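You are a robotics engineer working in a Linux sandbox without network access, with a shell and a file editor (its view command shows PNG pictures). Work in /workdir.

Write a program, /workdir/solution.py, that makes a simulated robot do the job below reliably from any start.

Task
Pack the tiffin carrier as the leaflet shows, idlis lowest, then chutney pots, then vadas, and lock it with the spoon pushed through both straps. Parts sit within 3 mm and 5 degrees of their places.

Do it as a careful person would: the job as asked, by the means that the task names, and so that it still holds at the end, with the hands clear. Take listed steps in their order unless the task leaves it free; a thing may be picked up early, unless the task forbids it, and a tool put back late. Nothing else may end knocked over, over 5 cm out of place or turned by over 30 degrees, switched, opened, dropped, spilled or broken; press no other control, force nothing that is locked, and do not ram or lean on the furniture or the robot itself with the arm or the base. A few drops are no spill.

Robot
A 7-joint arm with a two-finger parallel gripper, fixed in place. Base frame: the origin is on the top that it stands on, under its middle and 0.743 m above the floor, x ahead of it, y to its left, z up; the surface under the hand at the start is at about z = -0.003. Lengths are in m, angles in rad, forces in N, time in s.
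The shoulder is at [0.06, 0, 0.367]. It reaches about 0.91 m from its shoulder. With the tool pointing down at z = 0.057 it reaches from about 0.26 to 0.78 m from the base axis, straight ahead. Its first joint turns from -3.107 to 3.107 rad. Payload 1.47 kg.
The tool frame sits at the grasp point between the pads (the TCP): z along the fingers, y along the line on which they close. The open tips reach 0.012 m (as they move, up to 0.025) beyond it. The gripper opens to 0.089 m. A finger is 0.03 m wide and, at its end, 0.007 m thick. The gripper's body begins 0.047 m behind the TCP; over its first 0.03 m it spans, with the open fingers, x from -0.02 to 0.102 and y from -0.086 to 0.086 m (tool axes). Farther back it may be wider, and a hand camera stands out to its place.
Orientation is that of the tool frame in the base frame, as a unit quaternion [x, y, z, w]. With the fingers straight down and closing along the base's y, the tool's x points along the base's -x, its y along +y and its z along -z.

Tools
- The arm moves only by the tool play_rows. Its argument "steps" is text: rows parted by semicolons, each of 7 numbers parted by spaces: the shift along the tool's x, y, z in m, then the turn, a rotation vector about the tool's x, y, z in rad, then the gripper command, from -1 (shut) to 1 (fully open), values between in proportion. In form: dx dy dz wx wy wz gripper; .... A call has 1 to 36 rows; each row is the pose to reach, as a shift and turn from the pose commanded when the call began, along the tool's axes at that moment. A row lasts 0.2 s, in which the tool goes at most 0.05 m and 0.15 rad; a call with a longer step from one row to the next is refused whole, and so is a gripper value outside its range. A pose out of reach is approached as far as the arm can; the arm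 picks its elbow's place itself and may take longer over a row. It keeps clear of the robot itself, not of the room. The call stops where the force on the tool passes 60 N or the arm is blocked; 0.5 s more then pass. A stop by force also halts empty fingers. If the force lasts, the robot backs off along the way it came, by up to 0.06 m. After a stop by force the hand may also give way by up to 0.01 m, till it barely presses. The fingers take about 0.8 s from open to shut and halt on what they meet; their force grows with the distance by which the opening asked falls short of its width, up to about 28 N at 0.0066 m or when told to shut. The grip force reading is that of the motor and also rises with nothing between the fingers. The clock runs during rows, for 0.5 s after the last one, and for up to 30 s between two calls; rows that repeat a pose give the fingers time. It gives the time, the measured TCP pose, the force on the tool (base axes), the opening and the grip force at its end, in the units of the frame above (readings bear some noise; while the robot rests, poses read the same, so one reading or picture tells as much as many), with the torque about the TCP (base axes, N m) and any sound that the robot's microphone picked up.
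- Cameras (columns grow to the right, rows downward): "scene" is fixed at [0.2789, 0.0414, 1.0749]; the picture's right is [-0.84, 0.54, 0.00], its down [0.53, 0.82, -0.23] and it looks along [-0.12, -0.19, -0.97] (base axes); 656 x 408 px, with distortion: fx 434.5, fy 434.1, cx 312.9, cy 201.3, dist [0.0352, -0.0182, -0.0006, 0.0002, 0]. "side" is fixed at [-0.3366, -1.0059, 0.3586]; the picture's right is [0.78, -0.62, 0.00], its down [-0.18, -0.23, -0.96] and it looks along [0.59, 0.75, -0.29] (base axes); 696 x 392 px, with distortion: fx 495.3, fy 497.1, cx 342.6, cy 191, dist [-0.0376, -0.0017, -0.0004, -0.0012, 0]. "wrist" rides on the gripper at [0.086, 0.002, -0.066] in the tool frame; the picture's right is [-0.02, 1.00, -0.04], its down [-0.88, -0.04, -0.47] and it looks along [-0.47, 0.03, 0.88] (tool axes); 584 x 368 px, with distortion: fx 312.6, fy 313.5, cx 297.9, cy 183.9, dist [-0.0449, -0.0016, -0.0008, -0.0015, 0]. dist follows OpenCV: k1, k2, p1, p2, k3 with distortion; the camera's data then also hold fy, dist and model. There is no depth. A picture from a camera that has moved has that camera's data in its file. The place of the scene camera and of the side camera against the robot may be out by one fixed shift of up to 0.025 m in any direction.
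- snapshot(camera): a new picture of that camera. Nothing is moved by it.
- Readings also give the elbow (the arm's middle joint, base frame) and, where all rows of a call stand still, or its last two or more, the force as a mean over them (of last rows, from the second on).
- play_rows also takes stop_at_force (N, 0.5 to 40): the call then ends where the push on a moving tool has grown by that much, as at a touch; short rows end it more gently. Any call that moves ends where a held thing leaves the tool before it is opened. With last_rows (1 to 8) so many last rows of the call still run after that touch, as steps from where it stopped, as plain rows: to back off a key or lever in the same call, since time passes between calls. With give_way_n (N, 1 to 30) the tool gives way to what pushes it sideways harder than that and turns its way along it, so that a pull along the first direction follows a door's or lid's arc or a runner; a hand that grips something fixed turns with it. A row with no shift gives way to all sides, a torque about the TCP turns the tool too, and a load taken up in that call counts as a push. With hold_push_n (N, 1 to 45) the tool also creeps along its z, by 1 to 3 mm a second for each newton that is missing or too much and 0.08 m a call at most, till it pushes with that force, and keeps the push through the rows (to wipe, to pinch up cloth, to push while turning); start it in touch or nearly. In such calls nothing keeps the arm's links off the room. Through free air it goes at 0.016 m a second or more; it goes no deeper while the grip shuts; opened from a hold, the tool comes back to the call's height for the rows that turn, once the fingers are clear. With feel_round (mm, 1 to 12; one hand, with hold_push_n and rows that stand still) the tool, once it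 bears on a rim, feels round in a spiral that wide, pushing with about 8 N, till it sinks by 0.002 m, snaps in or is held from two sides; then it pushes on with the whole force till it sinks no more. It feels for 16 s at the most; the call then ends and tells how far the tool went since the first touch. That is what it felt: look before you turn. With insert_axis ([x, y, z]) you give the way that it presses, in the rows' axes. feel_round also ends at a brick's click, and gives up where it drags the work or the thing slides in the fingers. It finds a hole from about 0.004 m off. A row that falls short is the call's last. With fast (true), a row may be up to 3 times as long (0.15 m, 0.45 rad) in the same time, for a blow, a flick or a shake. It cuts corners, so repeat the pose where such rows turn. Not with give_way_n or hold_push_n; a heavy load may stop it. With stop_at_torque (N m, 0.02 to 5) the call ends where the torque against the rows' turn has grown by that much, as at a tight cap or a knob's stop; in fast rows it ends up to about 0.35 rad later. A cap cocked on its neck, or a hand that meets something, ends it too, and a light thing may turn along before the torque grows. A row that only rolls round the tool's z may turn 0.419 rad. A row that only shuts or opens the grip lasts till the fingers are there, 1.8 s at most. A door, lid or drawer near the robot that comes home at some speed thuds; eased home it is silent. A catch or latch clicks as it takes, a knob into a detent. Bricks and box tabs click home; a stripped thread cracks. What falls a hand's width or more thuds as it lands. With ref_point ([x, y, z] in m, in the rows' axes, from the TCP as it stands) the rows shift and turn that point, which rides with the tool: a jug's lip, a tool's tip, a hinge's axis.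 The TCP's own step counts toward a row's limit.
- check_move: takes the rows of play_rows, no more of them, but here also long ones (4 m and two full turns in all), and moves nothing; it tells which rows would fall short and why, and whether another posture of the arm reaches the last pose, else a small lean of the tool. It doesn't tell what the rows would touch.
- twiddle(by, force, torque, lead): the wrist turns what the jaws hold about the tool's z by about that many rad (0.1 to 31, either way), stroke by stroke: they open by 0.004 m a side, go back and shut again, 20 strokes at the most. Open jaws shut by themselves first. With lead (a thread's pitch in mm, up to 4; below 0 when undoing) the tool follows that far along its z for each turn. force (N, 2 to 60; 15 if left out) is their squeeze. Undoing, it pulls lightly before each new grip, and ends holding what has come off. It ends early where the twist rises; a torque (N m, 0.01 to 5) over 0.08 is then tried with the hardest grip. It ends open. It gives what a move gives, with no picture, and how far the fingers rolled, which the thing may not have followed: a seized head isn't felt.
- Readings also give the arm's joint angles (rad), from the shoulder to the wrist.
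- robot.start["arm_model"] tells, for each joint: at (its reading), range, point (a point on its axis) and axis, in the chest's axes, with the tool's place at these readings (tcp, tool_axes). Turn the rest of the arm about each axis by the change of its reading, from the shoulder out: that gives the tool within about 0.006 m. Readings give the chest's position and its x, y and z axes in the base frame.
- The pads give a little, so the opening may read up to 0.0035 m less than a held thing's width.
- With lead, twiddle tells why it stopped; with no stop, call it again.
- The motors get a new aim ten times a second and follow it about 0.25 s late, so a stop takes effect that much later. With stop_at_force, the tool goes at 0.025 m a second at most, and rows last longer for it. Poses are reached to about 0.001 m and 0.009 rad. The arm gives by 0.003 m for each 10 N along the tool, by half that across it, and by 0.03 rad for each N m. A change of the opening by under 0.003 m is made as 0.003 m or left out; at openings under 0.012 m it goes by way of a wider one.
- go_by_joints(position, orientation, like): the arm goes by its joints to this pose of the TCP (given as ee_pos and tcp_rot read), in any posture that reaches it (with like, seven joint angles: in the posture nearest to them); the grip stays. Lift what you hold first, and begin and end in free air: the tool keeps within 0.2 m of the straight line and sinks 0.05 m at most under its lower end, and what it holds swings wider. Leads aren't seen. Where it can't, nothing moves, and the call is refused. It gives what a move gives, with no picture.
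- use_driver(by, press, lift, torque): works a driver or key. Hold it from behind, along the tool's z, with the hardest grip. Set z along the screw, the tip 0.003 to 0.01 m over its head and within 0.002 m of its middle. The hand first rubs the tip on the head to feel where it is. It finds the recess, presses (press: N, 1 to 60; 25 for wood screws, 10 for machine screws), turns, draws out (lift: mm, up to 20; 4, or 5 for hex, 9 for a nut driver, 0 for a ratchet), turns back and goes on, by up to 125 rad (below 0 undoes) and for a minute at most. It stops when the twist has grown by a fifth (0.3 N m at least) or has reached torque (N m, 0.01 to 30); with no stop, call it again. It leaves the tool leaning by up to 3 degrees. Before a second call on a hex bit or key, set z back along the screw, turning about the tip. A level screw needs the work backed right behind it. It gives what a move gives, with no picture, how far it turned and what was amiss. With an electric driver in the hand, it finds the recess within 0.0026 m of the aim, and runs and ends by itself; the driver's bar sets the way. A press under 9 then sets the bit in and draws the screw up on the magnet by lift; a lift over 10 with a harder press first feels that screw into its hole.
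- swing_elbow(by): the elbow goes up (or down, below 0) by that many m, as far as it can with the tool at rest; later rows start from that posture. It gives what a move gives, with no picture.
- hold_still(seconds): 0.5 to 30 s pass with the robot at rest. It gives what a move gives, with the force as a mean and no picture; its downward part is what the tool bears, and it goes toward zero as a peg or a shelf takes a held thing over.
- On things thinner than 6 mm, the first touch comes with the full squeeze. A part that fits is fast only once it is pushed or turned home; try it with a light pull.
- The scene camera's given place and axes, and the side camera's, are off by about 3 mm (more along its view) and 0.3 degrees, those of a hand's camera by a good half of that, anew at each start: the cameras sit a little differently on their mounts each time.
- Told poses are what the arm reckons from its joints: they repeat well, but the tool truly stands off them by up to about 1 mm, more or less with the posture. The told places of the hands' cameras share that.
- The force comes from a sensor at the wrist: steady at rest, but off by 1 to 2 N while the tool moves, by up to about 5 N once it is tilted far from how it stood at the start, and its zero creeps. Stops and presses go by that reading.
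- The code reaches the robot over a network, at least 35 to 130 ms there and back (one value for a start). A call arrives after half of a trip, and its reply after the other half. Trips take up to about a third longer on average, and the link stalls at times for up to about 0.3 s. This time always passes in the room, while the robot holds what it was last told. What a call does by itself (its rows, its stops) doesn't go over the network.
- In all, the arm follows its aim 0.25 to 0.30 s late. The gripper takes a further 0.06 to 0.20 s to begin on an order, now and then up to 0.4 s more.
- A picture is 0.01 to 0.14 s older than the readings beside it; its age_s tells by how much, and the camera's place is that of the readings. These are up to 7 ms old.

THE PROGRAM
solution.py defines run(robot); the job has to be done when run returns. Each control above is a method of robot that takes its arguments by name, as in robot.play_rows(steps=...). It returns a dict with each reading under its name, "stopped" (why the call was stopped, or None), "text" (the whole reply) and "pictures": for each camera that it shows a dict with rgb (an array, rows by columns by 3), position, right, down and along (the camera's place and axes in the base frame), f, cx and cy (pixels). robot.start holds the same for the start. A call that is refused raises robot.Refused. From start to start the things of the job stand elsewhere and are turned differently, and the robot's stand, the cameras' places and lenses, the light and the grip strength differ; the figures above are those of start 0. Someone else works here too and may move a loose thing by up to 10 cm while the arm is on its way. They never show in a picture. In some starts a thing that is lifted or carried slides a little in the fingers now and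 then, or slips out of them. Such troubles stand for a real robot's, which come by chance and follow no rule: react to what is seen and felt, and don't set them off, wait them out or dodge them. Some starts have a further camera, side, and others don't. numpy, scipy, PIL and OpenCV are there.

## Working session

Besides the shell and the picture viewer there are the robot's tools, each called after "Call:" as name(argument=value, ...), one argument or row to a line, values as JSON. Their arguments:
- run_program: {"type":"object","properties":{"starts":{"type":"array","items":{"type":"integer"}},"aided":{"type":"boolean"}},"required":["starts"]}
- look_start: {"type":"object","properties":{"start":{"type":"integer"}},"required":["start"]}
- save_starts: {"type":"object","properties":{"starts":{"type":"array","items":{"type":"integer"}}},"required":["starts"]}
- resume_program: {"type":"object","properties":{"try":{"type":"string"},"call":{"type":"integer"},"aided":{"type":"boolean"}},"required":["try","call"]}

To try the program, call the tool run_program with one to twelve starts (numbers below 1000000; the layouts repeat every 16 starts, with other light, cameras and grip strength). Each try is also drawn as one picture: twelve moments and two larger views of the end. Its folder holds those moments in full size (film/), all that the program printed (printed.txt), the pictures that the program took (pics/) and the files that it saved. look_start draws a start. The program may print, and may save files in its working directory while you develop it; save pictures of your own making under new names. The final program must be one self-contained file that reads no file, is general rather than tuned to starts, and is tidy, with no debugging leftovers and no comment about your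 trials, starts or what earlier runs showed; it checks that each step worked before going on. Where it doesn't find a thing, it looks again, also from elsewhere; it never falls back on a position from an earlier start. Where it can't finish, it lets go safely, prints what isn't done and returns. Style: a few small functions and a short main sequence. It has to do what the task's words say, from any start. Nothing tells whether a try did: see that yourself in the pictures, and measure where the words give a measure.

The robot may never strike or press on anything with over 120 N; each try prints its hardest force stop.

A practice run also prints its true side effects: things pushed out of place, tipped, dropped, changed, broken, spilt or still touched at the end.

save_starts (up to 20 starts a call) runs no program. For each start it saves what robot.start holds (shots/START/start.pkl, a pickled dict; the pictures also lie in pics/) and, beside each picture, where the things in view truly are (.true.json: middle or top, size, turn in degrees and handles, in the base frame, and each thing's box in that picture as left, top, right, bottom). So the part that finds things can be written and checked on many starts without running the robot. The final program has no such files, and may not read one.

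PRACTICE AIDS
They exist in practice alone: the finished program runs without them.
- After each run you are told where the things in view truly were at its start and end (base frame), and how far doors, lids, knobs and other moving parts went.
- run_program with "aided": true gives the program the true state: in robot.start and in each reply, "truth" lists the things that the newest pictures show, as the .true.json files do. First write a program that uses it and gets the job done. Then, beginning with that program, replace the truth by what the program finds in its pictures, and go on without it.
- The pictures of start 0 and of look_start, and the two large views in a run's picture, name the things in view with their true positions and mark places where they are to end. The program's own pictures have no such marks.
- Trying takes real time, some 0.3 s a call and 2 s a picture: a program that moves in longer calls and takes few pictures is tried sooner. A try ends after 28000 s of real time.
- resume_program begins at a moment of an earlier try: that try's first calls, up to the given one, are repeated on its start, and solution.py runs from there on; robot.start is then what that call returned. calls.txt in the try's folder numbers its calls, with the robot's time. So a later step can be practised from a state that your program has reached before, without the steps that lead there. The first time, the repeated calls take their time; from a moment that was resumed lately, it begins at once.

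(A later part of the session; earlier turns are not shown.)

Call:
resume_program(
  try="051_start128",
  call=778,
  aided=true,
)

```text
start 128: the program ran to its end; ended at 1546 s after 296 calls; force stops 0; side effects: none; picture: runs/052_start128/film.png
truly, at the start (base frame, m): tiffin frame middle [0.207, -0.243, 0.09], turned 92.0 degrees; tiffin tin middle [0.211, -0.036, 0.025], turned 81.0 degrees; tiffin tin middle [0.359, -0.068, 0.025], turned 123.0 degrees; tiffin tin middle [0.236, 0.112, 0.025], turned 77.0 degrees; tiffin lid middle [0.391, 0.086, 0.016], turned -177.0 degrees; idli middle [0.349, -0.362, 0.007], turned 166.0 degrees; idli middle [0.176, -0.411, 0.012], turned -160.0 degrees; idli middle [0.126, -0.527, 0.012], turned -76.0 degrees; idli middle [0.274, -0.607, 0.012], turned -150.0 degrees; chutney pot middle [0.299, -0.531, 0.017], turned -64.0 degrees; chutney pot middle [0.236, -0.675, 0.017], turned -174.0 degrees; chutney pot middle [0.17, -0.63, 0.017], turned -138.0 degrees; vada middle [0.242, -0.453, 0.012], turned 174.0 degrees; vada middle [0.215, -0.548, 0.012], turned 16.0 degrees; vada middle [0.104, -0.608, 0.012], turned 32.0 degrees; tiffin handle middle [0.084, -0.494, 0.027], turned 67.0 degrees
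truly, at the end (base frame, m): tiffin frame middle [0.208, -0.241, 0.09], turned 92.0 degrees; tiffin tin middle [0.208, -0.24, 0.111], turned -6.0 degrees; tiffin tin middle [0.209, -0.24, 0.025], turned -74.0 degrees; tiffin tin middle [0.209, -0.24, 0.068], turned -22.0 degrees; tiffin lid middle [0.208, -0.241, 0.144], turned 125.0 degrees; idli middle [0.187, -0.266, 0.018], turned -70.0 degrees; idli middle [0.182, -0.214, 0.018], turned -88.0 degrees; idli middle [0.232, -0.214, 0.018], turned 34.0 degrees; idli middle [0.234, -0.266, 0.018], turned -167.0 degrees; chutney pot middle [0.299, -0.531, 0.017], turned -64.0 degrees; chutney pot middle [0.236, -0.675, 0.017], turned -174.0 degrees; chutney pot middle [0.17, -0.63, 0.017], turned -138.0 degrees; vada middle [0.242, -0.453, 0.012], turned 174.0 degrees; vada middle [0.215, -0.548, 0.012], turned 16.0 degrees; vada middle [0.104, -0.608, 0.012], turned 32.0 degrees; tiffin handle middle [0.084, -0.494, 0.027], turned 67.0 degrees
```

Call:
resume_program(
  try="050_start125",
  call=67,
  aided=true,
)

```text
start 125: the program ran to its end; ended at 483 s after 252 calls; force stops 0; side effects: none; picture: runs/053_start125/film.png
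truly, at the start (base frame, m): tiffin frame middle [0.408, -0.023, 0.077], turned 95.0 degrees; tiffin tin middle [0.214, -0.097, 0.018], turned -103.0 degrees; tiffin tin middle [0.328, -0.202, 0.018], turned -151.0 degrees; tiffin tin middle [0.228, -0.293, 0.018], turned 148.0 degrees; tiffin lid middle [0.123, -0.206, 0.009], turned 87.0 degrees; idli middle [0.72, 0.09, 0.005], turned -12.0 degrees; idli middle [0.632, 0.035, 0.005], turned -160.0 degrees; idli middle [0.673, 0.214, 0.005], turned -74.0 degrees; idli middle [0.721, 0.241, 0.005], turned -110.0 degrees; chutney pot middle [0.608, 0.181, 0.01], turned -178.0 degrees; chutney pot middle [0.566, 0.138, 0.01], turned -69.0 degrees; chutney pot middle [0.797, 0.128, 0.01], turned 50.0 degrees; vada middle [0.507, -0.166, 0.001], turned -171.0 degrees; vada middle [0.663, 0.136, 0.005], turned -48.0 degrees; vada middle [0.734, 0.165, 0.005], turned 179.0 degrees; tiffin handle middle [0.735, 0.037, 0.019], turned -151.0 degrees
truly, at the end (base frame, m): tiffin frame middle [0.412, -0.018, 0.077], turned 94.0 degrees; tiffin tin middle [0.412, -0.019, 0.096], turned -71.0 degrees; tiffin tin middle [0.412, -0.02, 0.057], turned -102.0 degrees; tiffin tin middle [0.412, -0.019, 0.018], turned -158.0 degrees; tiffin lid middle [0.412, -0.018, 0.126], turned 159.0 degrees; idli middle [0.72, 0.09, 0.005], turned -12.0 degrees; idli middle [0.632, 0.035, 0.005], turned -160.0 degrees; idli middle [0.673, 0.214, 0.005], turned -74.0 degrees; idli middle [0.721, 0.241, 0.005], turned -110.0 degrees; chutney pot middle [0.608, 0.181, 0.01], turned -178.0 degrees; chutney pot middle [0.566, 0.138, 0.01], turned -69.0 degrees; chutney pot middle [0.797, 0.128, 0.01], turned 50.0 degrees; vada middle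 [0.507, -0.166, 0.001], turned -171.0 degrees; vada middle [0.663, 0.136, 0.005], turned -48.0 degrees; vada middle [0.734, 0.165, 0.005], turned 179.0 degrees; tiffin handle middle [0.735, 0.037, 0.019], turned -151.0 degrees
```

```bash
cd /workdir; for r in 052 053; do grep -h -E "^RESULT|^NUDGE|^seat|TROUBLE|Error" runs/$r*/log.txt | sed -E 's/ +/ /g; s/tilt0//' | cut -c1-80; echo; done
```

```text
seat 1.6 [-0. 0.4 -0. ]
RESULT tin seen [2.9 0.8 0. ] 3.0 TRUE [ 2. 1. -0.] 2.2 
NUDGE tin [-2.9 -0.8 -0. ]
RESULT tin seen [ 2.4 -0.6 0. ] 2.5 TRUE [ 2. -1. -0.] 2.2 
NUDGE shove tin [-2.4 0.6 -0. ]
RESULT tin seen [0.9 1.2 0. ] 1.5 TRUE [ 0. 1. -0.] 1.0 
NUDGE tin [-0.9 -1.2 -0. ]
RESULT tin seen [0.8 0.9 0. ] 1.2 TRUE [ 0. 1. -0.] 1.0 
seat 2.4 [0. 0.4 0. ]
RESULT tin seen [1.2 1.9 0. ] 2.2 TRUE [1. 2. 0.2] 2.2 
NUDGE tin [-1.2 -1.9 -0. ]
RESULT tin seen [1.4 0.2 0. ] 1.4 TRUE [1. 0. 0.2] 1.0 
NUDGE shove tin [-1.4 -0.2 -0. ]
RESULT tin seen [0.9 0.9 0. ] 1.3 TRUE [0. 1. 0.2] 1.0 
seat 0.3 [-0.5 1. 4.1]
RESULT lid seen [ 1. -0.1 -0. ] 1.0 TRUE [ 0. 0. -0.5] 0.5 

seat 6.7 [0. 0. 1.1]
seat 2.2 [-0.1 -0.1 -0.2]
RESULT tin seen [-0.3 1.8 0. ] 1.9 TRUE [0. 1. 0.1] 1.0 
NUDGE tin [ 0.3 -1.8 -0. ]
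RESULT tin seen [-0.2 1.7 0. ] 1.7 TRUE [-1. 1. 0.1] 1.4 
NUDGE shove tin [ 0.2 -1.7 -0. ]
RESULT tin seen [-0.1 -1.1 0. ] 1.1 TRUE [-1. -2. 0.1] 2.2 
seat 2.1 [ 0.2 -0.1 1.2]
seat 2.3 [-0.3 0.1 0.1]
RESULT tin seen [ 0. -1.1 0. ] 1.1 TRUE [ 0. -1. 0.] 1.0 
seat 2.0 [-0.2 0.2 0.1]
RESULT tin seen [0.1 0.1 0. ] 0.2 TRUE [ 0. 0. -0.1] 0.1 
seat 1.1 [0. 0.2 1. ]
seat 1.3 [-0.3 0.4 1. ]
seat 1.1 [0.1 0.3 1. ]
RESULT lid seen [0.3 0.4 0. ] 0.5 TRUE [ 0. 0. -0.2] 0.2 
```

```bash
cd /workdir && ls && cat mk && wc -l src/*.py && cat src/motion.py
```

```text
__pycache__
ba.py
bad
e1.py
e2.py
e3.py
e4.py
e5.py
ed.py
ex
fcal.py
fd
fe
fin
fm
fr
head.py
last.py
lg
lib0.py
mk
mont.py
nd
nu
pics
pm.py
prof.py
rs
runs
sh1
shots
sl
solution.py
sp
sq
sq2
sq3
src
src_019
src_027
src_036
src_040
src_045
src_046
src_048
src_050
st
start0
t1.py
t10.py
t11.py
t12.py
t13.py
t14.py
t15.py
t16.py
t17.py
t18.py
t2.py
t20.py
t21.py
t22.py
t23.py
t24.py
t25.py
t26.py
t27.py
t28.py
t29.py
t3.py
t30.py
t31.py
t32.py
t33.py
t34.py
t35.py
t36.py
t37.py
t38.py
t39.py
t4.py
t40.py
t41.py
t42.py
t43.py
t44.py
t45.py
t46.py
t47.py
t48.py
t49.py
t5.py
t50.py
t51.py
t52.py
t53.py
t54.py
t55.py
t56.py
t57.py
t58.py
t59.py
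t6.py
t60.py
t61.py
t62.py
t63.py
t64.py
t65.py
t66.py
t67.py
t68.py
t69.py
t7.py
t70.py
t71.py
t72.py
t73.py
t8.py
t9.py
tl
tt
v
ve
vt.py
#!/bin/bash
cd /workdir/src; cat motion.py shapes.py vision.py bench.py "$@" > ../solution.py; python3 -m py_compile ../solution.py
  134 src/aided1.py
  197 src/bench.py
   64 src/dbg.py
    7 src/exp.py
  342 src/motion.py
  111 src/shapes.py
  574 src/task.py
  302 src/vision.py
 1731 total
import contextlib
import itertools
from collections import namedtuple

import cv2
import numpy as np
from scipy.spatial.transform import Rotation

MM = 0.001
UP = np.array([0.0, 0.0, 1.0])
FLAT = np.array([1.0, 1.0, 0.0])
OPEN = 0.089
HAND, SENSOR = 0.247, 0.14  # from the TCP back to the wrist and to its force sensor
CLEAR_Z = 0.25
TRAVEL_Z = 0.33

Pose = namedtuple("Pose", "p yaw lean")


class Trouble(Exception):
    """A step did not work."""


class Lost(Trouble):
    """A thing is not where it was."""


class OutOfReach(Trouble):
    """The arm does not get to a pose."""


def unit(degrees):
    a = np.radians(degrees)
    return np.stack([np.cos(a), np.sin(a), np.zeros_like(a)], -1)


def heading(v):
    return np.degrees(np.arctan2(v[..., 1], v[..., 0]))


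def wrap(degrees, period=360.0):
    return (degrees + period / 2) % period - period / 2


def span(v):
    """Horizontal length."""
    return np.hypot(v[..., 0], v[..., 1])


def turn(yaw):
    return np.array([unit(yaw), unit(yaw + 90), UP]).T


def tool_axes(pose):
    """The hand's camera looks toward yaw; lean tips the top of the hand the same way."""
    u, c, s = unit(pose.yaw), np.cos(np.radians(pose.lean)), np.sin(np.radians(pose.lean))
    return np.array([s * UP - c * u, unit(pose.yaw + 90), -c * UP - s * u]).T


def shifted(pose, by):
    return pose._replace(p=pose.p + by)


def at_height(pose, z):
    return pose._replace(p=pose.p * FLAT + z * UP)


def between(a, b, step):
    """Poses along the straight way from a to b."""
    way, spin, tip = b.p - a.p, wrap(b.yaw - a.yaw), b.lean - a.lean
    n = int(max(np.linalg.norm(way) / step, np.hypot(spin, tip) / 7)) + 1
    return [Pose(a.p + k * way, a.yaw + k * spin, a.lean + k * tip) for k in np.arange(1, n + 1) / n]


def tip_depth(gap):
    """How far the fingertips stand beyond the TCP."""
    return np.sqrt(0.055 ** 2 - (gap / 2 - 0.009) ** 2) - 0.030


def hand_boxes(gap, shut):
    """Lower and upper corners of boxes (tool axes, y mirrored) that hold the hand between two openings."""
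    g, i, t = gap / 2 / MM, shut / 2 / MM, tip_depth(shut) / MM
    boxes = np.array([
        [-12.5, i, t - 42, 12.5, g + 7.5, t], [-15.7, i, t - 42, 15.7, g + 7.5, t - 2],  # fingers
        [-8, i, t - 42, 8, g + 14, t - 9], [-15, 0, -70, 15, g + 14, t - 39],
        [-8, 0, -70, 8, g + 20, t - 42], [-8, 0, -70, 8, g + 28, t - 49],  # links
        [-8, 0, -85, 8, g + 36, t - 56], [-8, 0, -70, 8, g + 47, t - 63],
        [-23, 0, -150, 23, 51, -47], [-29, 0, -150, 29, 38, -55], [-38, 0, -150, 38, 20, -90],  # body
        [-61, 0, -120, 0, 16, -83], [0, 0, -128, 85, 9, -85], [70, 0, -106, 115, 20, -58],  # box, stalk, camera
        [-42, 0, -330, 42, 28, -150], [-28, 0, -330, 28, 57, -152]])  # wrist
    return boxes[:, :3] * MM, boxes[:, 3:] * MM


def clearances(pose, boxes, points):
    """Least distance from the points to each box of the hand."""
    q = (points - pose.p) @ tool_axes(pose)
    q[:, 1] = abs(q[:, 1])
    q = q[(abs(q[:, 0] - 0.02) < 0.1) & (q[:, 1] < 0.1)].T
    out = [np.maximum(low[:, None] - v, v - high[:, None]) for low, high, v in zip(boxes[0].T, boxes[1].T, q)]
    return np.maximum(np.maximum(out[0], out[1]), out[2]).min(1, initial=0.02)


class Arm:
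    def __init__(self, robot):
        self.robot, self.last = robot, robot.start
        self.model = {key: np.array(value) for key, value in robot.start["arm_model"].items()}
        self.chest = np.array(robot.start["chest position"])
        self.shoulder = self.chest + self.model["point"][0]
        self.opening, self.keep_off, self.carrying, self.offset = OPEN, 0.28, False, np.zeros(3)

    @property
    def p(self):
        return self.last["ee_pos"] + self.offset

    @property
    def axes(self):
        return Rotation.from_quat(self.last["tcp_rot"]).as_matrix()

    @property
    def pose(self):
        axes = self.axes
        return Pose(self.p, heading(axes[:, 1]) - 90, np.degrees(np.arctan2(axes[2, 0], -axes[2, 2])))

    @property
    def gap(self):
        return self.last["finger_gap"]

    def squeeze(self):
        """The mean of a few readings of the grip force."""
        forces = []
        for _ in range(4):
            self.rest()
            forces.append(self.last["finger_force"])
        return np.mean(forces)

    def holding(self):
        return self.gap > 1.5 * MM and (self.last["finger_force"] > 0.7 or any(self.squeeze() > 0.2 for _ in range(3)))

    def bearing(self, p):
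        return heading(p - self.shoulder)

    def stretch(self, pose):
        """Distance from the shoulder to the wrist; the arm is straight at 0.648."""
        z = tool_axes(pose)[:, 2]
        v = pose.p - HAND * z - self.shoulder
        return np.hypot(v @ z, np.linalg.norm(v - (v @ z) * z) - 0.076)

    def twist(self, pose):
        """Angle of the last joint with the elbow up, in degrees."""
        return wrap(180 + self.bearing(pose.p - HAND * tool_axes(pose)[:, 2]) - pose.yaw)

    def bend(self, pose):
        """How far (rad) the wrist stays from straight, where the hand wobbles, on its way down to a pose."""
        z = tool_axes(pose)[:, 2]
        v = pose.p - HAND * z - self.shoulder
        out, aside, _ = z @ turn(heading(v))
        radius, heights = span(v) + 0.076 * z[2], v[2] - 0.076 * out + np.array([0, 0.1])
        d = np.hypot(radius, heights)
        forearm = np.arctan2(radius, -heights) - np.arccos(np.minimum((d * d + 0.035) / (0.703 * d), 1)) - 0.22
        return np.hypot(np.clip(0, *sorted(forearm - np.arcsin(out))), aside)

    def strain(self, pose):
        """How awkward a pose is for the arm: 0 if easy, 10 or more if hardly within reach."""
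        radius = span(pose.p - HAND * tool_axes(pose)[:, 2] - self.shoulder)
        free_twist = 80 if span(pose.p - self.shoulder) < 0.23 else 150
        stretch, twist = max(self.stretch(pose), self.stretch(shifted(pose, 0.1 * UP))), abs(self.twist(pose))
        excess = [(0.27 - radius) * 12, (0.24 - radius) * 150, (0.225 - radius) * 400, (stretch - 0.625) * 1000,
                  (twist - free_twist) / 30, (twist - 150) / 3, twist / 900, (0.25 - self.bend(pose)) * 10]
        return np.maximum(excess, 0).sum()

    def forward(self, joints):
        """The tool's place and axes, and each joint's point and axis."""
        m, rot, shift, points, axes = self.model, np.eye(3), self.chest, [], []
        turns = Rotation.from_rotvec(m["axis"] * (joints - m["at"])[:, None]).as_matrix()
        for point, axis, step in zip(m["point"], m["axis"], turns):
            points.append(rot @ point + shift)
            axes.append(rot @ axis)
            shift, rot = shift + rot @ (point - step @ point), rot @ step
        return rot @ m["tcp"] + shift, rot @ m["tool_axes"].T, np.array(points), np.array(axes)

    def solve(self, pose, elbow, joints):
        """Joint angles near the given ones for a pose, with the elbow so far to the side."""
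        goal = tool_axes(pose)
        side = unit(self.bearing(pose.p - HAND * goal[:, 2]) + 90)
        for _ in range(25):
            p, rot, points, axes = self.forward(joints)
            error = np.r_[pose.p - p, Rotation.from_matrix(goal @ rot.T).as_rotvec(),
                          elbow - (points[3] - self.shoulder) @ side if elbow else -joints[2]]
            if abs(error).max() < MM:
                break
            last = np.cross(axes, points[3] - points) @ side * (np.arange(7) < 3) if elbow else np.eye(7)[2]
            jac = np.c_[np.cross(axes, p - points), axes, last].T
            joints = joints + np.clip(jac.T @ np.linalg.solve(jac @ jac.T + 1e-4 * np.eye(7), error), -0.3, 0.3)
        return joints

    def postures(self, gate, way):
        """Joint angles at the gate, those first that leave the joints most room along the way from there."""
        seed = np.array([np.radians(self.bearing(gate.p)), 0, 0, 2, 0, 1.1, np.radians(self.twist(gate))])
        found = []
        for elbow in (0, 0.16, -0.16):
            track = [self.solve(gate, elbow, self.solve(gate, 0, seed))]
            for a, b in zip([gate] + way, way):
                for pose in between(a, b, 0.06):
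                    track.append(self.solve(pose, elbow, track[-1]))
            low, high = self.model["range"].T
            room = min(np.min(track - low), np.min(high - track), 0.3)
            found.append((abs(elbow) / 10 + 0.3 * (track[0][2] > 0.1) - room, track[0]))
        return [joints for _, joints in sorted(found, key=lambda f: f[0])]

    def rows(self, poses):
        shifts = (np.array([pose.p for pose in poses]) - self.p) @ self.axes
        turns = Rotation.from_matrix([self.axes.T @ tool_axes(pose) for pose in poses]).as_rotvec()
        rows = np.c_[shifts, turns * (abs(turns).max() > 0.006), np.full(len(poses), self.opening / OPEN * 2 - 1)]
        return ";".join(" ".join(f"{v:.5f}" for v in row) for row in rows)

    def note(self, reply):
        """Keeps a move's readings; tells whether it ended early at a touch ("touch") or for no cause ("again")."""
        self.last = reply
        why = reply["stopped"] or ""
        if "left the tool" in why:
            self.rest()
            if self.carrying and not self.holding():
                raise Lost("it slipped out of the fingers")
            return "again"
        if "as much as was asked" in why:
            return "touch"
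        if why:
            raise Trouble(why)
        if any(key.startswith("out of reach") for key in reply):
            raise OutOfReach("a pose is out of reach")

    def move(self, goal, step=0.025, **options):
        """Goes in a straight line; tells whether a touch ended it."""
        for _ in range(20):
            poses = between(self.pose, goal, step)
            ended = self.note(self.robot.play_rows(steps=self.rows(poses[:36]), **options))
            if ended == "touch" or not ended and len(poses) <= 36:
                return bool(ended)
        raise Trouble("the arm does not get there")

    def ease(self, goal, force, step=0.002):
        """Goes slowly, and on after a passing touch; returns how far from the goal it was held up."""
        left = [np.inf]
        while self.move(goal, step, stop_at_force=force):
            left.append(np.linalg.norm(goal.p - self.p))
            if left[-1] < MM or left[-2] - left[-1] < 0.004:
                return left[-1]
        return 0.0

    def torque(self):
        """The torque about the wrist's sensor, which reads much steadier than the force."""
        return self.last["moment"] + np.cross(SENSOR * self.axes[:, 2], self.last["force"])

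    def sink(self, depth, felt):
        """Sinks in small steps till something is felt; tells whether it is."""
        for _ in range(round(depth / 0.0007)):
            if felt():
                return True
            self.move(shifted(self.pose, -0.0007 * UP))
        return False

    def drag(self, by, free):
        """Goes level by so much, while the hand bears down with about 2 N more than its free reading."""
        way, left = by * FLAT / span(by), span(by)
        for _ in range(30):
            push, start = self.rest()[2] - free, self.p
            self.move(shifted(self.pose, ((push > 0.5) * way + np.clip((push - 2) / 4, -0.6, 0.7) * UP) * MM))
            left -= (push > 0.5) * (self.p - start) @ way
            if left < 0.4 * MM:
                return

    def climb(self, z):
        """Goes straight up; where the arm is folded too tightly for that, the hand leans away from the shoulder."""
        for _ in range(6):
            with contextlib.suppress(OutOfReach):
                return self.move(at_height(self.pose, z))
            (p, yaw, lean), out = self.pose, unit(self.bearing(self.p))
            self.move(Pose(p + 2 * MM * (out - UP), yaw, lean + 4 * out @ unit(yaw)))
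        raise OutOfReach("the hand does not get up")

    def gate(self, pose):
        """A pose high over the table from which the given one is reached."""
        out = unit(self.bearing(pose.p))
        pose = shifted(at_height(pose, max(pose.p[2], TRAVEL_Z)), max(self.keep_off - span(pose.p - self.shoulder), 0) * out)
        while self.stretch(pose) > 0.61:
            pose = shifted(pose, -0.01 * out)
        return pose

    def travel(self, goal, *then):
        """Goes high over the table to the goal, in a posture that also reaches the poses after it."""
        if self.p[2] < CLEAR_Z and span(self.p - self.shoulder) < 0.28:
            self.climb(CLEAR_Z)
        if np.linalg.norm(self.gate(self.pose).p - self.p) > 0.01:
            self.move(self.gate(self.pose))
        gate, way = self.gate(goal), [goal]
        if goal.p[2] < CLEAR_Z and span(goal.p - self.shoulder) < 0.28:
            way.insert(0, at_height(goal, CLEAR_Z))
        ahead = way + list(then)
        if not any(self.swing(gate, joints) and self.reaches(ahead) for joints in self.postures(gate, ahead)):
            self.circle(gate)
            if not self.reaches(ahead):
                raise OutOfReach("the way is out of reach")
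        for pose in way:
            if np.linalg.norm(pose.p - self.p) > 0.003:
                self.move(pose)

    def circle(self, goal):
        """Goes round the shoulder by rows, without winding the last joint past its stop."""
        here = self.pose
        bearings, radii = self.bearing(np.array([here.p, goal.p])), span(np.array([here.p, goal.p]) - self.shoulder)
        sweep = wrap(bearings[1] - bearings[0])
        spin = sweep + self.twist(here) - self.twist(goal)
        spin += wrap(goal.yaw - here.yaw - spin)
        for k in np.arange(1, 7) / 6:
            p = self.shoulder + (radii[0] + k * (radii[1] - radii[0])) * unit(bearings[0] + k * sweep)
            pose = Pose(p, here.yaw + k * spin, here.lean + k * (goal.lean - here.lean))
            self.move(at_height(pose, goal.p[2]))

    def reaches(self, way):
        poses = [q for a, b in zip([self.pose] + way, way) for q in between(a, b, 0.025)]
        return "would fall short" not in self.robot.check_move(steps=self.rows(poses[:36]))

    def swing(self, pose, joints):
        """Goes by the joints; tells whether there was a way."""
        try:
            for _ in range(5):
                if not self.note(self.robot.go_by_joints(
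                        position=pose.p.tolist(), like=joints.tolist(),
                        orientation=Rotation.from_matrix(tool_axes(pose)).as_quat().tolist())):
                    return True
        except self.robot.Refused:
            pass
        return False

    def grip(self, opening):
        self.opening = opening
        self.last = self.robot.play_rows(steps=f"0 0 0 0 0 0 {opening / OPEN * 2 - 1:.5f}")

    def rest(self, seconds=0.5):
        """Stands still; returns the mean force."""
        self.last = self.robot.hold_still(seconds=seconds)
        return np.array(self.last.get("mean force", self.last["force"]))
```

```bash
cd /workdir && sed -n 1,330p src/task.py
```

```text
Grasp = namedtuple("Grasp", "ahead side height lean width turns flaw", defaults=[0])
Plan = namedtuple("Plan", "cost thing grasp pick_turn spare put_turn drop")
LAYERS = (("idli", 33, (45, 135, 225, 315)), ("pot", 31, (30, 150, 270)), ("vada", 31, (30, 150, 270)))
STRAP_TOP, LOCKED, DRAWN = 175, np.array([103, 0, 148]), 160
TIP, STEM = np.array([-189, 0, 13]), np.array([-85, 0, 13])
TOPS = {"tin": 6, "idli": 20, "pot": 30, "vada": 20, "lid": 28, "handle": 49, "spoon": 11, "frame": 4}
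NEAR_ENOUGH = {"tin": 1.4, "idli": 1.4, "pot": 1.2, "vada": 1.2, "lid": 1.6, "handle": 3, "spoon": 1.5}
SOFT = {"idli": 42, "vada": 47.8}  # greatest widths
BITE = 6.3  # how far the fingertips reach past the widest part of soft food
SPARES = (0.014, 0.007, 0.0035)
ACROSS = np.add.outer((90, 270), (0, -12, 12, -24, 24)).ravel()
SWIVELS, SKEWS = np.array([0, -23, 23]), np.arange(-8, 8.1, 0.5)
JIGGLE = np.vstack([np.zeros((2, 3)), 1.5 * unit([0, 180, 90, 270]), 2.6 * unit([45, 225, 135, 315, 0, 180, 90, 270])])
PROBES = 2.5 * np.array([[0, 0, 0], [0, 1, 0], [0, -1, 0], [0, 0, 1], [0, 0, -1], [0, 1.8, 0.4], [0, -1.8, 0.4]])
SEATS = {  # the height over its seat to which a part is lowered, that under which it counts as in, the push it may meet
    "tin": (2, 3.2, 0.7), "lid": (-1, 1, 20), "handle": (1, 6, 20)}


def steps():
    """What goes where in the frame, in the leaflet's order."""
    for level, (food, radius, angles) in enumerate(LAYERS):
        yield "tin", (4 + 40 * level) * UP
        for angle in angles:
            yield food, radius * unit(angle) + (10 + 40 * level) * UP
    yield from (("lid", 124 * UP), ("handle", 152 * UP), ("spoon", LOCKED))


def grasps(kind, scale):
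    """Ways to hold a thing: the fingertips' place from its foot, the lean, its width, the hand's turns against it."""
    turns = np.arange(0, 360, 5.0 if kind in FOOD else 10.0)
    for lean in (-14, -6, 0, 6, 12, 20, 28) if kind in FOOD else (-15, 0, 12, 22, 33):
        rise, slope, _ = unit(lean) * MM
        if kind == "tin":
            ahead = -(12.5 * MM + 7.5 * abs(slope)) * slope / rise
            yield from (Grasp(ahead, side * scale, 46 * scale - 0.025, lean, 4 * scale, turns) for side in (59, -59))
        elif kind == "lid":
            yield Grasp(-6 * slope, 0, 13 * scale + 14 * abs(slope), lean, 32 * scale, turns)
        elif kind == "handle":
            yield Grasp(-14 * slope, 0, 42 * scale - 0.014, lean, 14 * scale, (0, 180))
        elif kind == "spoon":
            for depth, end in itertools.product((13, 9, 5), (0, 180)):
                yield Grasp(-depth * slope, 0, 14 * scale - depth * rise, lean, 34 * scale, (end,), 2 * (13 - depth))
        elif kind == "pot":
            yield from (Grasp(ahead * MM, 0, 14 * scale + 6 * abs(slope), lean, 46 * scale, turns) for ahead in (-6, 0, 6))
        else:
            for shift in (-10, -5, 0, 5, 10):
                ahead, height = shift * rise - BITE * slope, 10 * scale - BITE * rise - shift * slope
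                if height > 12.5 * abs(slope) + 0.5 * MM:
                    yield Grasp(ahead, 0, height, lean, SOFT[kind] * scale, turns, (150 * ahead) ** 2)


def grasp_pose(p, grasp, yaw):
    pose = Pose(p + grasp.ahead * unit(yaw) + grasp.side * unit(yaw + 90) + grasp.height * UP, yaw, grasp.lean)
    return shifted(pose, -tip_depth(grasp.width) * tool_axes(pose)[:, 2])


def alike(a, b):
    return np.linalg.norm(a.p - b.p) < 0.03 and abs(wrap(a.yaw - b.yaw)) < 20 and abs(a.lean - b.lean) < 10


class Packer:
    def __init__(self, robot):
        self.arm = Arm(robot)
        self.bench = Bench(self.arm)
        self.held, self.grasp, self.hold, self.origin = None, None, None, None
        self.tried, self.failed, self.places = None, [], {}
        self.last_thing = None  #DBG

    def cost(self, pose, boxes, points, room):
        """Grows as the fingers or the hand lack room, with the arm's strain, and near poses that failed."""
        gaps = clearances(pose, boxes, points)
        lack = np.maximum([1 - gaps[:5].min() / room, 1 - gaps[5:].min() / 0.006], 0)
        return 10 * lack @ lack + self.arm.strain(pose) + 8 * sum(alike(pose, other) for other in self.failed)

    def best_turn(self, places, yaw, grasp, spare, points, room):
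        """The cost of the turn that suits the hand best at all these places, and that turn."""
        boxes = hand_boxes(grasp.width + spare, grasp.width)
        return min((max(self.cost(grasp_pose(p, grasp, yaw + by), boxes, points, room) for p in places), by)
                   for by in grasp.turns)

    def best_way(self, thing, ways, spare=0):
        """The cost, the turn and the way, among these ways to meet a thing, that suit the hand best."""
        points = self.bench.obstacles(thing.p, thing)
        scored = [(*self.best_turn([thing.p], thing.yaw, grasp, spare, points, 3 * MM), grasp) for grasp in ways]
        return min(scored, key=lambda s: s[0] + abs(s[2].lean - ways[0].lean) / 4)

    def best_pose(self, thing, ways):
        _, by, grasp = self.best_way(thing, ways)
        log('   pose c%.1f' % _, by, np.array(grasp[:5]))  #DBG
        self.tried = grasp_pose(thing.p, grasp, thing.yaw + by)
        return self.tried

    def plan(self, things, place):
        """Which of these like things to take, and how; food at the edge of reach goes first, while the tin has room."""
        bench, kind, puts = self.bench, things[0].kind, []
        way = np.array([bench.target(kind, place + back * unit(0)) for back in ((0, 80, DRAWN) if kind == "spoon" else (0,))])
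        points = np.vstack([bench.obstacles(p, things[0]) for p in way])
        for grasp in grasps(kind, bench.scale):
            for drop in (0, 0.006, 0.01, 0.013, 0.0155, 0.018) if kind in SOFT else (0,):
                cost, put_turn = self.best_turn(way + drop * UP, bench.frame.yaw, grasp, 0.004, points, 2 * MM)
                puts.append((cost + 400 * drop + abs(grasp.lean) / 10 + grasp.flaw, grasp, put_turn, drop))
                if cost < 2:
                    break
        best, farthest = Plan(np.inf, *[None] * 6), max(things, key=lambda thing: span(thing.p - self.arm.shoulder))
        for thing in [farthest] if kind in FOOD and span(farthest.p - self.arm.shoulder) > 0.72 else things:
            points = bench.obstacles(thing.p, thing)
            for (put_cost, grasp, put_turn, drop), spare in itertools.product(sorted(puts, key=lambda p: p[0]), SPARES):
                if put_cost + 300 * (0.014 - spare) < best.cost:
                    cost, pick_turn = self.best_turn([thing.p], thing.yaw, grasp, spare, points, 3 * MM)
                    plan = Plan(cost + put_cost + 300 * (0.014 - spare), thing, grasp, pick_turn, spare, put_turn, drop)
                    best = min(best, plan, key=lambda p: p.cost)
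        return best

    def spoon_turn(self, turns):
        """Which of these turns of the frame suits the spoon's way best; a half turn is no more than a change of sides."""
        frame, axes, costs = self.bench.frame, self.bench.frame.axes, {}
        for by in turns:
            frame.axes = turn(by) @ axes
            costs[by] = self.plan(self.bench.perches(*self.bench.all("spoon")), LOCKED).cost + 15 * bool(by % 180)
        frame.axes = axes
        log('sides', {by: round(float(cost), 1) for by, cost in costs.items()})  #DBG
        return min(costs, key=costs.get)

    def choose_side(self):
        """Decides from which side the spoon will go in; the frame's x axis then points there."""
        frame = self.bench.frame
        if self.spoon_turn(np.r_[SWIVELS, SWIVELS + 180]) > 90:
            frame.axes = turn(frame.yaw + 180)
        self.bench.carrier.put(frame.p, frame.axes)
        self.bench.packed.append(frame)

    def make_room(self):
        """Turns the carrier a little by its handle, where the spoon has no room before the strap."""
        arm, carrier, start = self.arm, self.bench.carrier, self.arm.pose
        by = self.spoon_turn(SWIVELS)
        with contextlib.suppress(OutOfReach):
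            for spin in (by / 2, by + np.sign(by), by) if by else ():
                arm.move(Pose(carrier.p + turn(spin) @ (start.p - carrier.p), start.yaw + spin, start.lean))
        carrier.put(carrier.p, turn(arm.pose.yaw - start.yaw) @ carrier.axes)

    def squeeze_gently(self, width):
        """Shuts the fingers just far enough to hold soft food; small changes go by way of a wider opening."""
        arm, opening = self.arm, width - 0.3 * MM
        while opening > width - 5 * MM:
            arm.grip(opening)
            felt = arm.squeeze()
            log('   squeeze %.1f %.2f' % ((opening - width) / MM, felt))  #DBG
            if felt > 0.4:
                return
            arm.grip(opening + 4 * MM)
            opening -= (0.25 if felt > 0.16 else 0.5) * MM
        raise Lost("nothing is between the fingers")

    def approach(self, thing, plan):
        """Brings the open fingers round the thing, and looks at it on the way."""
        arm, bench, views = self.arm, self.bench, []
        self.tried = pose = grasp_pose(thing.p, plan.grasp, thing.yaw + plan.pick_turn)
        arm.grip(plan.grasp.width + plan.spare)
        arm.travel(shifted(pose, 0.1 * UP), pose)
        for height, step, least in ((0.03, 0.005, 0.95), (0, 0.003, 0.75)):
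            views.append(bench.look())
            if not bench.track(thing, views, square(0.012), least * {"spoon": 0.7, "idli": 0.88}.get(thing.kind, 1)):
                raise Lost(f"the {thing.kind} is not where it was")
            pose = grasp_pose(thing.p, plan.grasp, thing.yaw + plan.pick_turn)
            arm.move(at_height(pose, arm.p[2]))
            if arm.move(shifted(pose, height * UP), step, stop_at_force=3) and arm.p[2] > pose.p[2] + 2.5 * MM:
                raise Trouble(f"something is in the way of the {thing.kind}")

    def pick(self, thing, plan):
        arm, bench = self.arm, self.bench
        self.approach(thing, plan)
        if thing.kind in SOFT:
            self.squeeze_gently(plan.grasp.width)
        else:
            arm.grip(0.0)
        if not arm.holding() or abs(arm.gap - plan.grasp.width) > 0.006:
            raise Lost(f"the {thing.kind} is not between the fingers")
        self.grasp = plan.grasp
        self.centre(thing)
        if thing.kind == "spoon":
            bench.track(thing, [bench.look()], square(0.005), 0.4, SKEWS)
        self.note_hold(thing)
        self.lift(thing)
        if not arm.holding():
            raise Trouble(f"the {thing.kind} does not come along")

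    def centre(self, thing):
        """The fingers draw a thing to their middle; a tin's wall also lines up along the pads."""
        p, yaw, _ = self.arm.pose
        off = p - grasp_pose(thing.p + self.grasp.height * thing.axes[:, 2], self.grasp, yaw).p
        thing.p = thing.p + turn(yaw) @ (off @ turn(yaw) * [thing.kind == "tin", 1, 0])

    def lift(self, thing):
        """Lifts a thing; where it reaches under the plate of the robot's stand, draws it out first."""
        arm, points = self.arm, self.bench.place(thing, SHAPES[thing.kind].body)
        way, by = unit(heading(off_plate(thing.p))), np.zeros(3)
        while span(off_plate(points + by)).min() < (0.012 if thing.kind == "spoon" else MM):
            by = by + 0.003 * way
        self.origin, arm.keep_off = shifted(arm.pose, by), 0.38 if thing.kind == "spoon" else 0.28
        if by.any():
            arm.move(shifted(arm.pose, 0.012 * UP), 0.004)
            arm.move(shifted(arm.pose, by), 0.006)
        arm.move(shifted(self.origin, (0.02 if thing.kind == "spoon" else 0.06) * UP), 0.01)

    def note_hold(self, thing):
        self.held, self.hold = thing, ((thing.p - self.arm.p) @ self.arm.axes, self.arm.axes.T @ thing.axes)
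        self.arm.carrying = True

    def carried(self):
        """The held thing, where the hand now has it."""
        self.held.put(self.arm.p + self.arm.axes @ self.hold[0], self.arm.axes @ self.hold[1])
        return self.held

    def check_hold(self, view):
        """Makes sure that the thing is still held, and measures it anew if it has plainly slid."""
        arm, bench, thing = self.arm, self.bench, self.carried()
        if not arm.holding():
            raise Lost(f"the {thing.kind} slipped out of the fingers")
        score, height = bench.match(thing, [view], square(0.7 * MM, 0.35 * MM)).max(), thing.p[2]
        swings = range(-12, 13, 3), (arm.p + 0.015 * arm.axes[:, 2], arm.axes[:, 1])
        turns = () if thing.kind in FOOD else (SKEWS,) if thing.kind == "spoon" else swings
        if bench.track(thing, [view], square(0.002, MM, np.arange(-14, 2) * MM), 0.5, *turns):
            if thing.kind == "tin":
                self.centre(thing)
            if thing.p[2] < height - 2.5 * MM or score < 0.6 * thing.score:
                log('SLID %.2f' % score, true_of(thing))  #DBG
                self.note_hold(thing)
        self.carried()

    def aim(self, place, spin=0):
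        """The pose of the hand that brings the held thing level to its place."""
        thing, pose = self.carried(), self.arm.pose
        spin = spin if thing.kind in ROUND else wrap(self.bench.frame.yaw - thing.yaw, 180)
        pose = Pose(self.bench.target(thing.kind, place), pose.yaw + spin,
                    pose.lean - np.degrees(thing.axes[:, 2] @ unit(pose.yaw)))
        return shifted(pose, -tool_axes(pose) @ self.hold[0])

    def look_down(self, thing):
        """A picture from straight above a thing, with its length across the picture; from higher up with a full hand."""
        height, leans = (0.34, (0, 10)) if self.held else (0.26, (18, 8, 26))
        self.arm.travel(self.best_pose(thing, [Grasp(0.055, 0, height + self.bench.table - thing.p[2], lean, OPEN, ACROSS)
                                               for lean in leans]))
        view = self.bench.look()
        if self.held:
            self.carried()
        return view

    def overlook(self):
        """Looks down on the carrier, and follows it."""
        for _ in range(3):
            view = self.look_down(self.bench.frame)
            if self.bench.track_carrier([view]):
                return view
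            self.bench.find_carrier()
        raise Trouble("the carrier is not to be seen")

    def bring(self, place, plan, height):
        """Carries the held thing to a height over its place, and looks at both."""
        arm, bench, kind = self.arm, self.bench, self.held.kind
        for seen in (False, True):
            self.tried = grasp_pose(bench.target(kind, place), plan.grasp, bench.frame.yaw + plan.put_turn)
            back = DRAWN * bench.scale * bench.frame.axes[:, 0] * (kind == "spoon")
            arm.travel(*[shifted(self.tried, by) for by in (height * UP, height * UP + back, back, 0)])
            view = bench.look()
            self.check_hold(view)
            if bench.carrier_shows(view) or seen:
                return
            if not bench.carrier_shows(self.look_down(bench.frame)):
                self.overlook()

    def lower(self, place, spin=0):
        """Lowers the held part toward its seat till it bears; returns how far above the seat it ends."""
        arm, low = self.arm, SEATS[self.held.kind][0]
        goal = self.aim(place + low * UP, spin)
        arm.move(at_height(arm.pose, max(arm.p[2] + 0.005, goal.p[2] + 0.009)), 0.004)
        arm.move(at_height(goal, arm.p[2]), 0.004)
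        if arm.p[2] < goal.p[2] + 0.03 or not arm.move(shifted(goal, 0.01 * UP), 0.004, stop_at_force=3):
            arm.move(goal, 0.0012, stop_at_force=3 if low > 0 else 5)
        return (arm.p[2] - goal.p[2]) / MM + low

    def seat(self, place):
        """Sets the held part on the one below; where it catches, tries round about, then where it sank deepest."""
        arm, bench, kind, stops = self.arm, self.bench, self.held.kind, []
        spots = place + JIGGLE + sum(bench.local(bench.frame, tin.p) * FLAT for tin in bench.top_tin() if kind in ROUND) * 0.7
        free, (_, high, push) = arm.rest()[2], SEATS[kind]
        for k, spot in enumerate([*spots, *spots]):
            stops.append(self.lower(spot, 5 * (kind == "lid" and 0 < k < 5)))
            log('seat %.1f' % stops[-1], np.round(arm.rest() - free * UP, 1))  #DBG
            if stops[-1] < high + min(k, 5) / 6 * (kind == "lid") and arm.rest()[2] - free < push or k >= len(spots) and stops[-1] < min(*stops, 8) + 1:
                return
            if k == 0:
                arm.move(shifted(arm.pose, 0.015 * UP), 0.005)
                self.check_hold(bench.look())
        raise Trouble(f"the {kind} does not seat")

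    def put(self, place, plan):
        arm = self.arm
        over = (STRAP_TOP - place[2]) * self.bench.scale
        self.bring(place, plan, over + 0.03)
        goal = self.aim(place)
        arm.move(shifted(goal, (over + 0.012) * UP), 0.005)
        if self.held.kind in FOOD:
            goal = shifted(goal, (plan.drop + 0.5 * MM) * UP)
            if arm.ease(shifted(goal, 0.02 * UP), 2.5, 0.005) > 0.003:
                raise Trouble(f"the {self.held.kind} does not go in")
            arm.move(goal, 0.0015, stop_at_force=1.5)
            self.bench.look(); log('LOW %.1f' % ((arm.p - goal.p)[2] / MM), true_of(self.carried()))  #DBG
        else:
            self.seat(place)
        if self.held.kind == "handle":
            self.make_room()
        self.let_go()

    def amend_hold(self, bowl, tip):
        """Notes that the two ends of the held spoon are off by so much, in its own axes."""
        spoon, bend = self.carried(), Rotation.from_rotvec(np.cross(unit(0), tip - bowl) / TIP[0])
        spoon.put(self.bench.place(spoon, bowl), spoon.axes @ bend.as_matrix())
        self.note_hold(spoon)

    def level_spoon(self, place):
        """Feels the near strap's top with the spoon's tip, to learn how far the tip droops; tells whether it did."""
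        arm, bench = self.arm, self.bench
        for _ in range(4):
            arm.move(self.aim(place + [146, 0, 75]), 0.01, stop_at_force=3)
            free = arm.torque()
            arm.move(self.aim(place + [146, 0, 24]), 0.005, stop_at_force=3)
            arm.sink(0.03, lambda: (arm.torque() - free) @ bench.frame.axes[:, 1] > 0.05)
            droop = bench.local(bench.frame, bench.place(self.carried(), TIP))[2] - STRAP_TOP - 1.5
```

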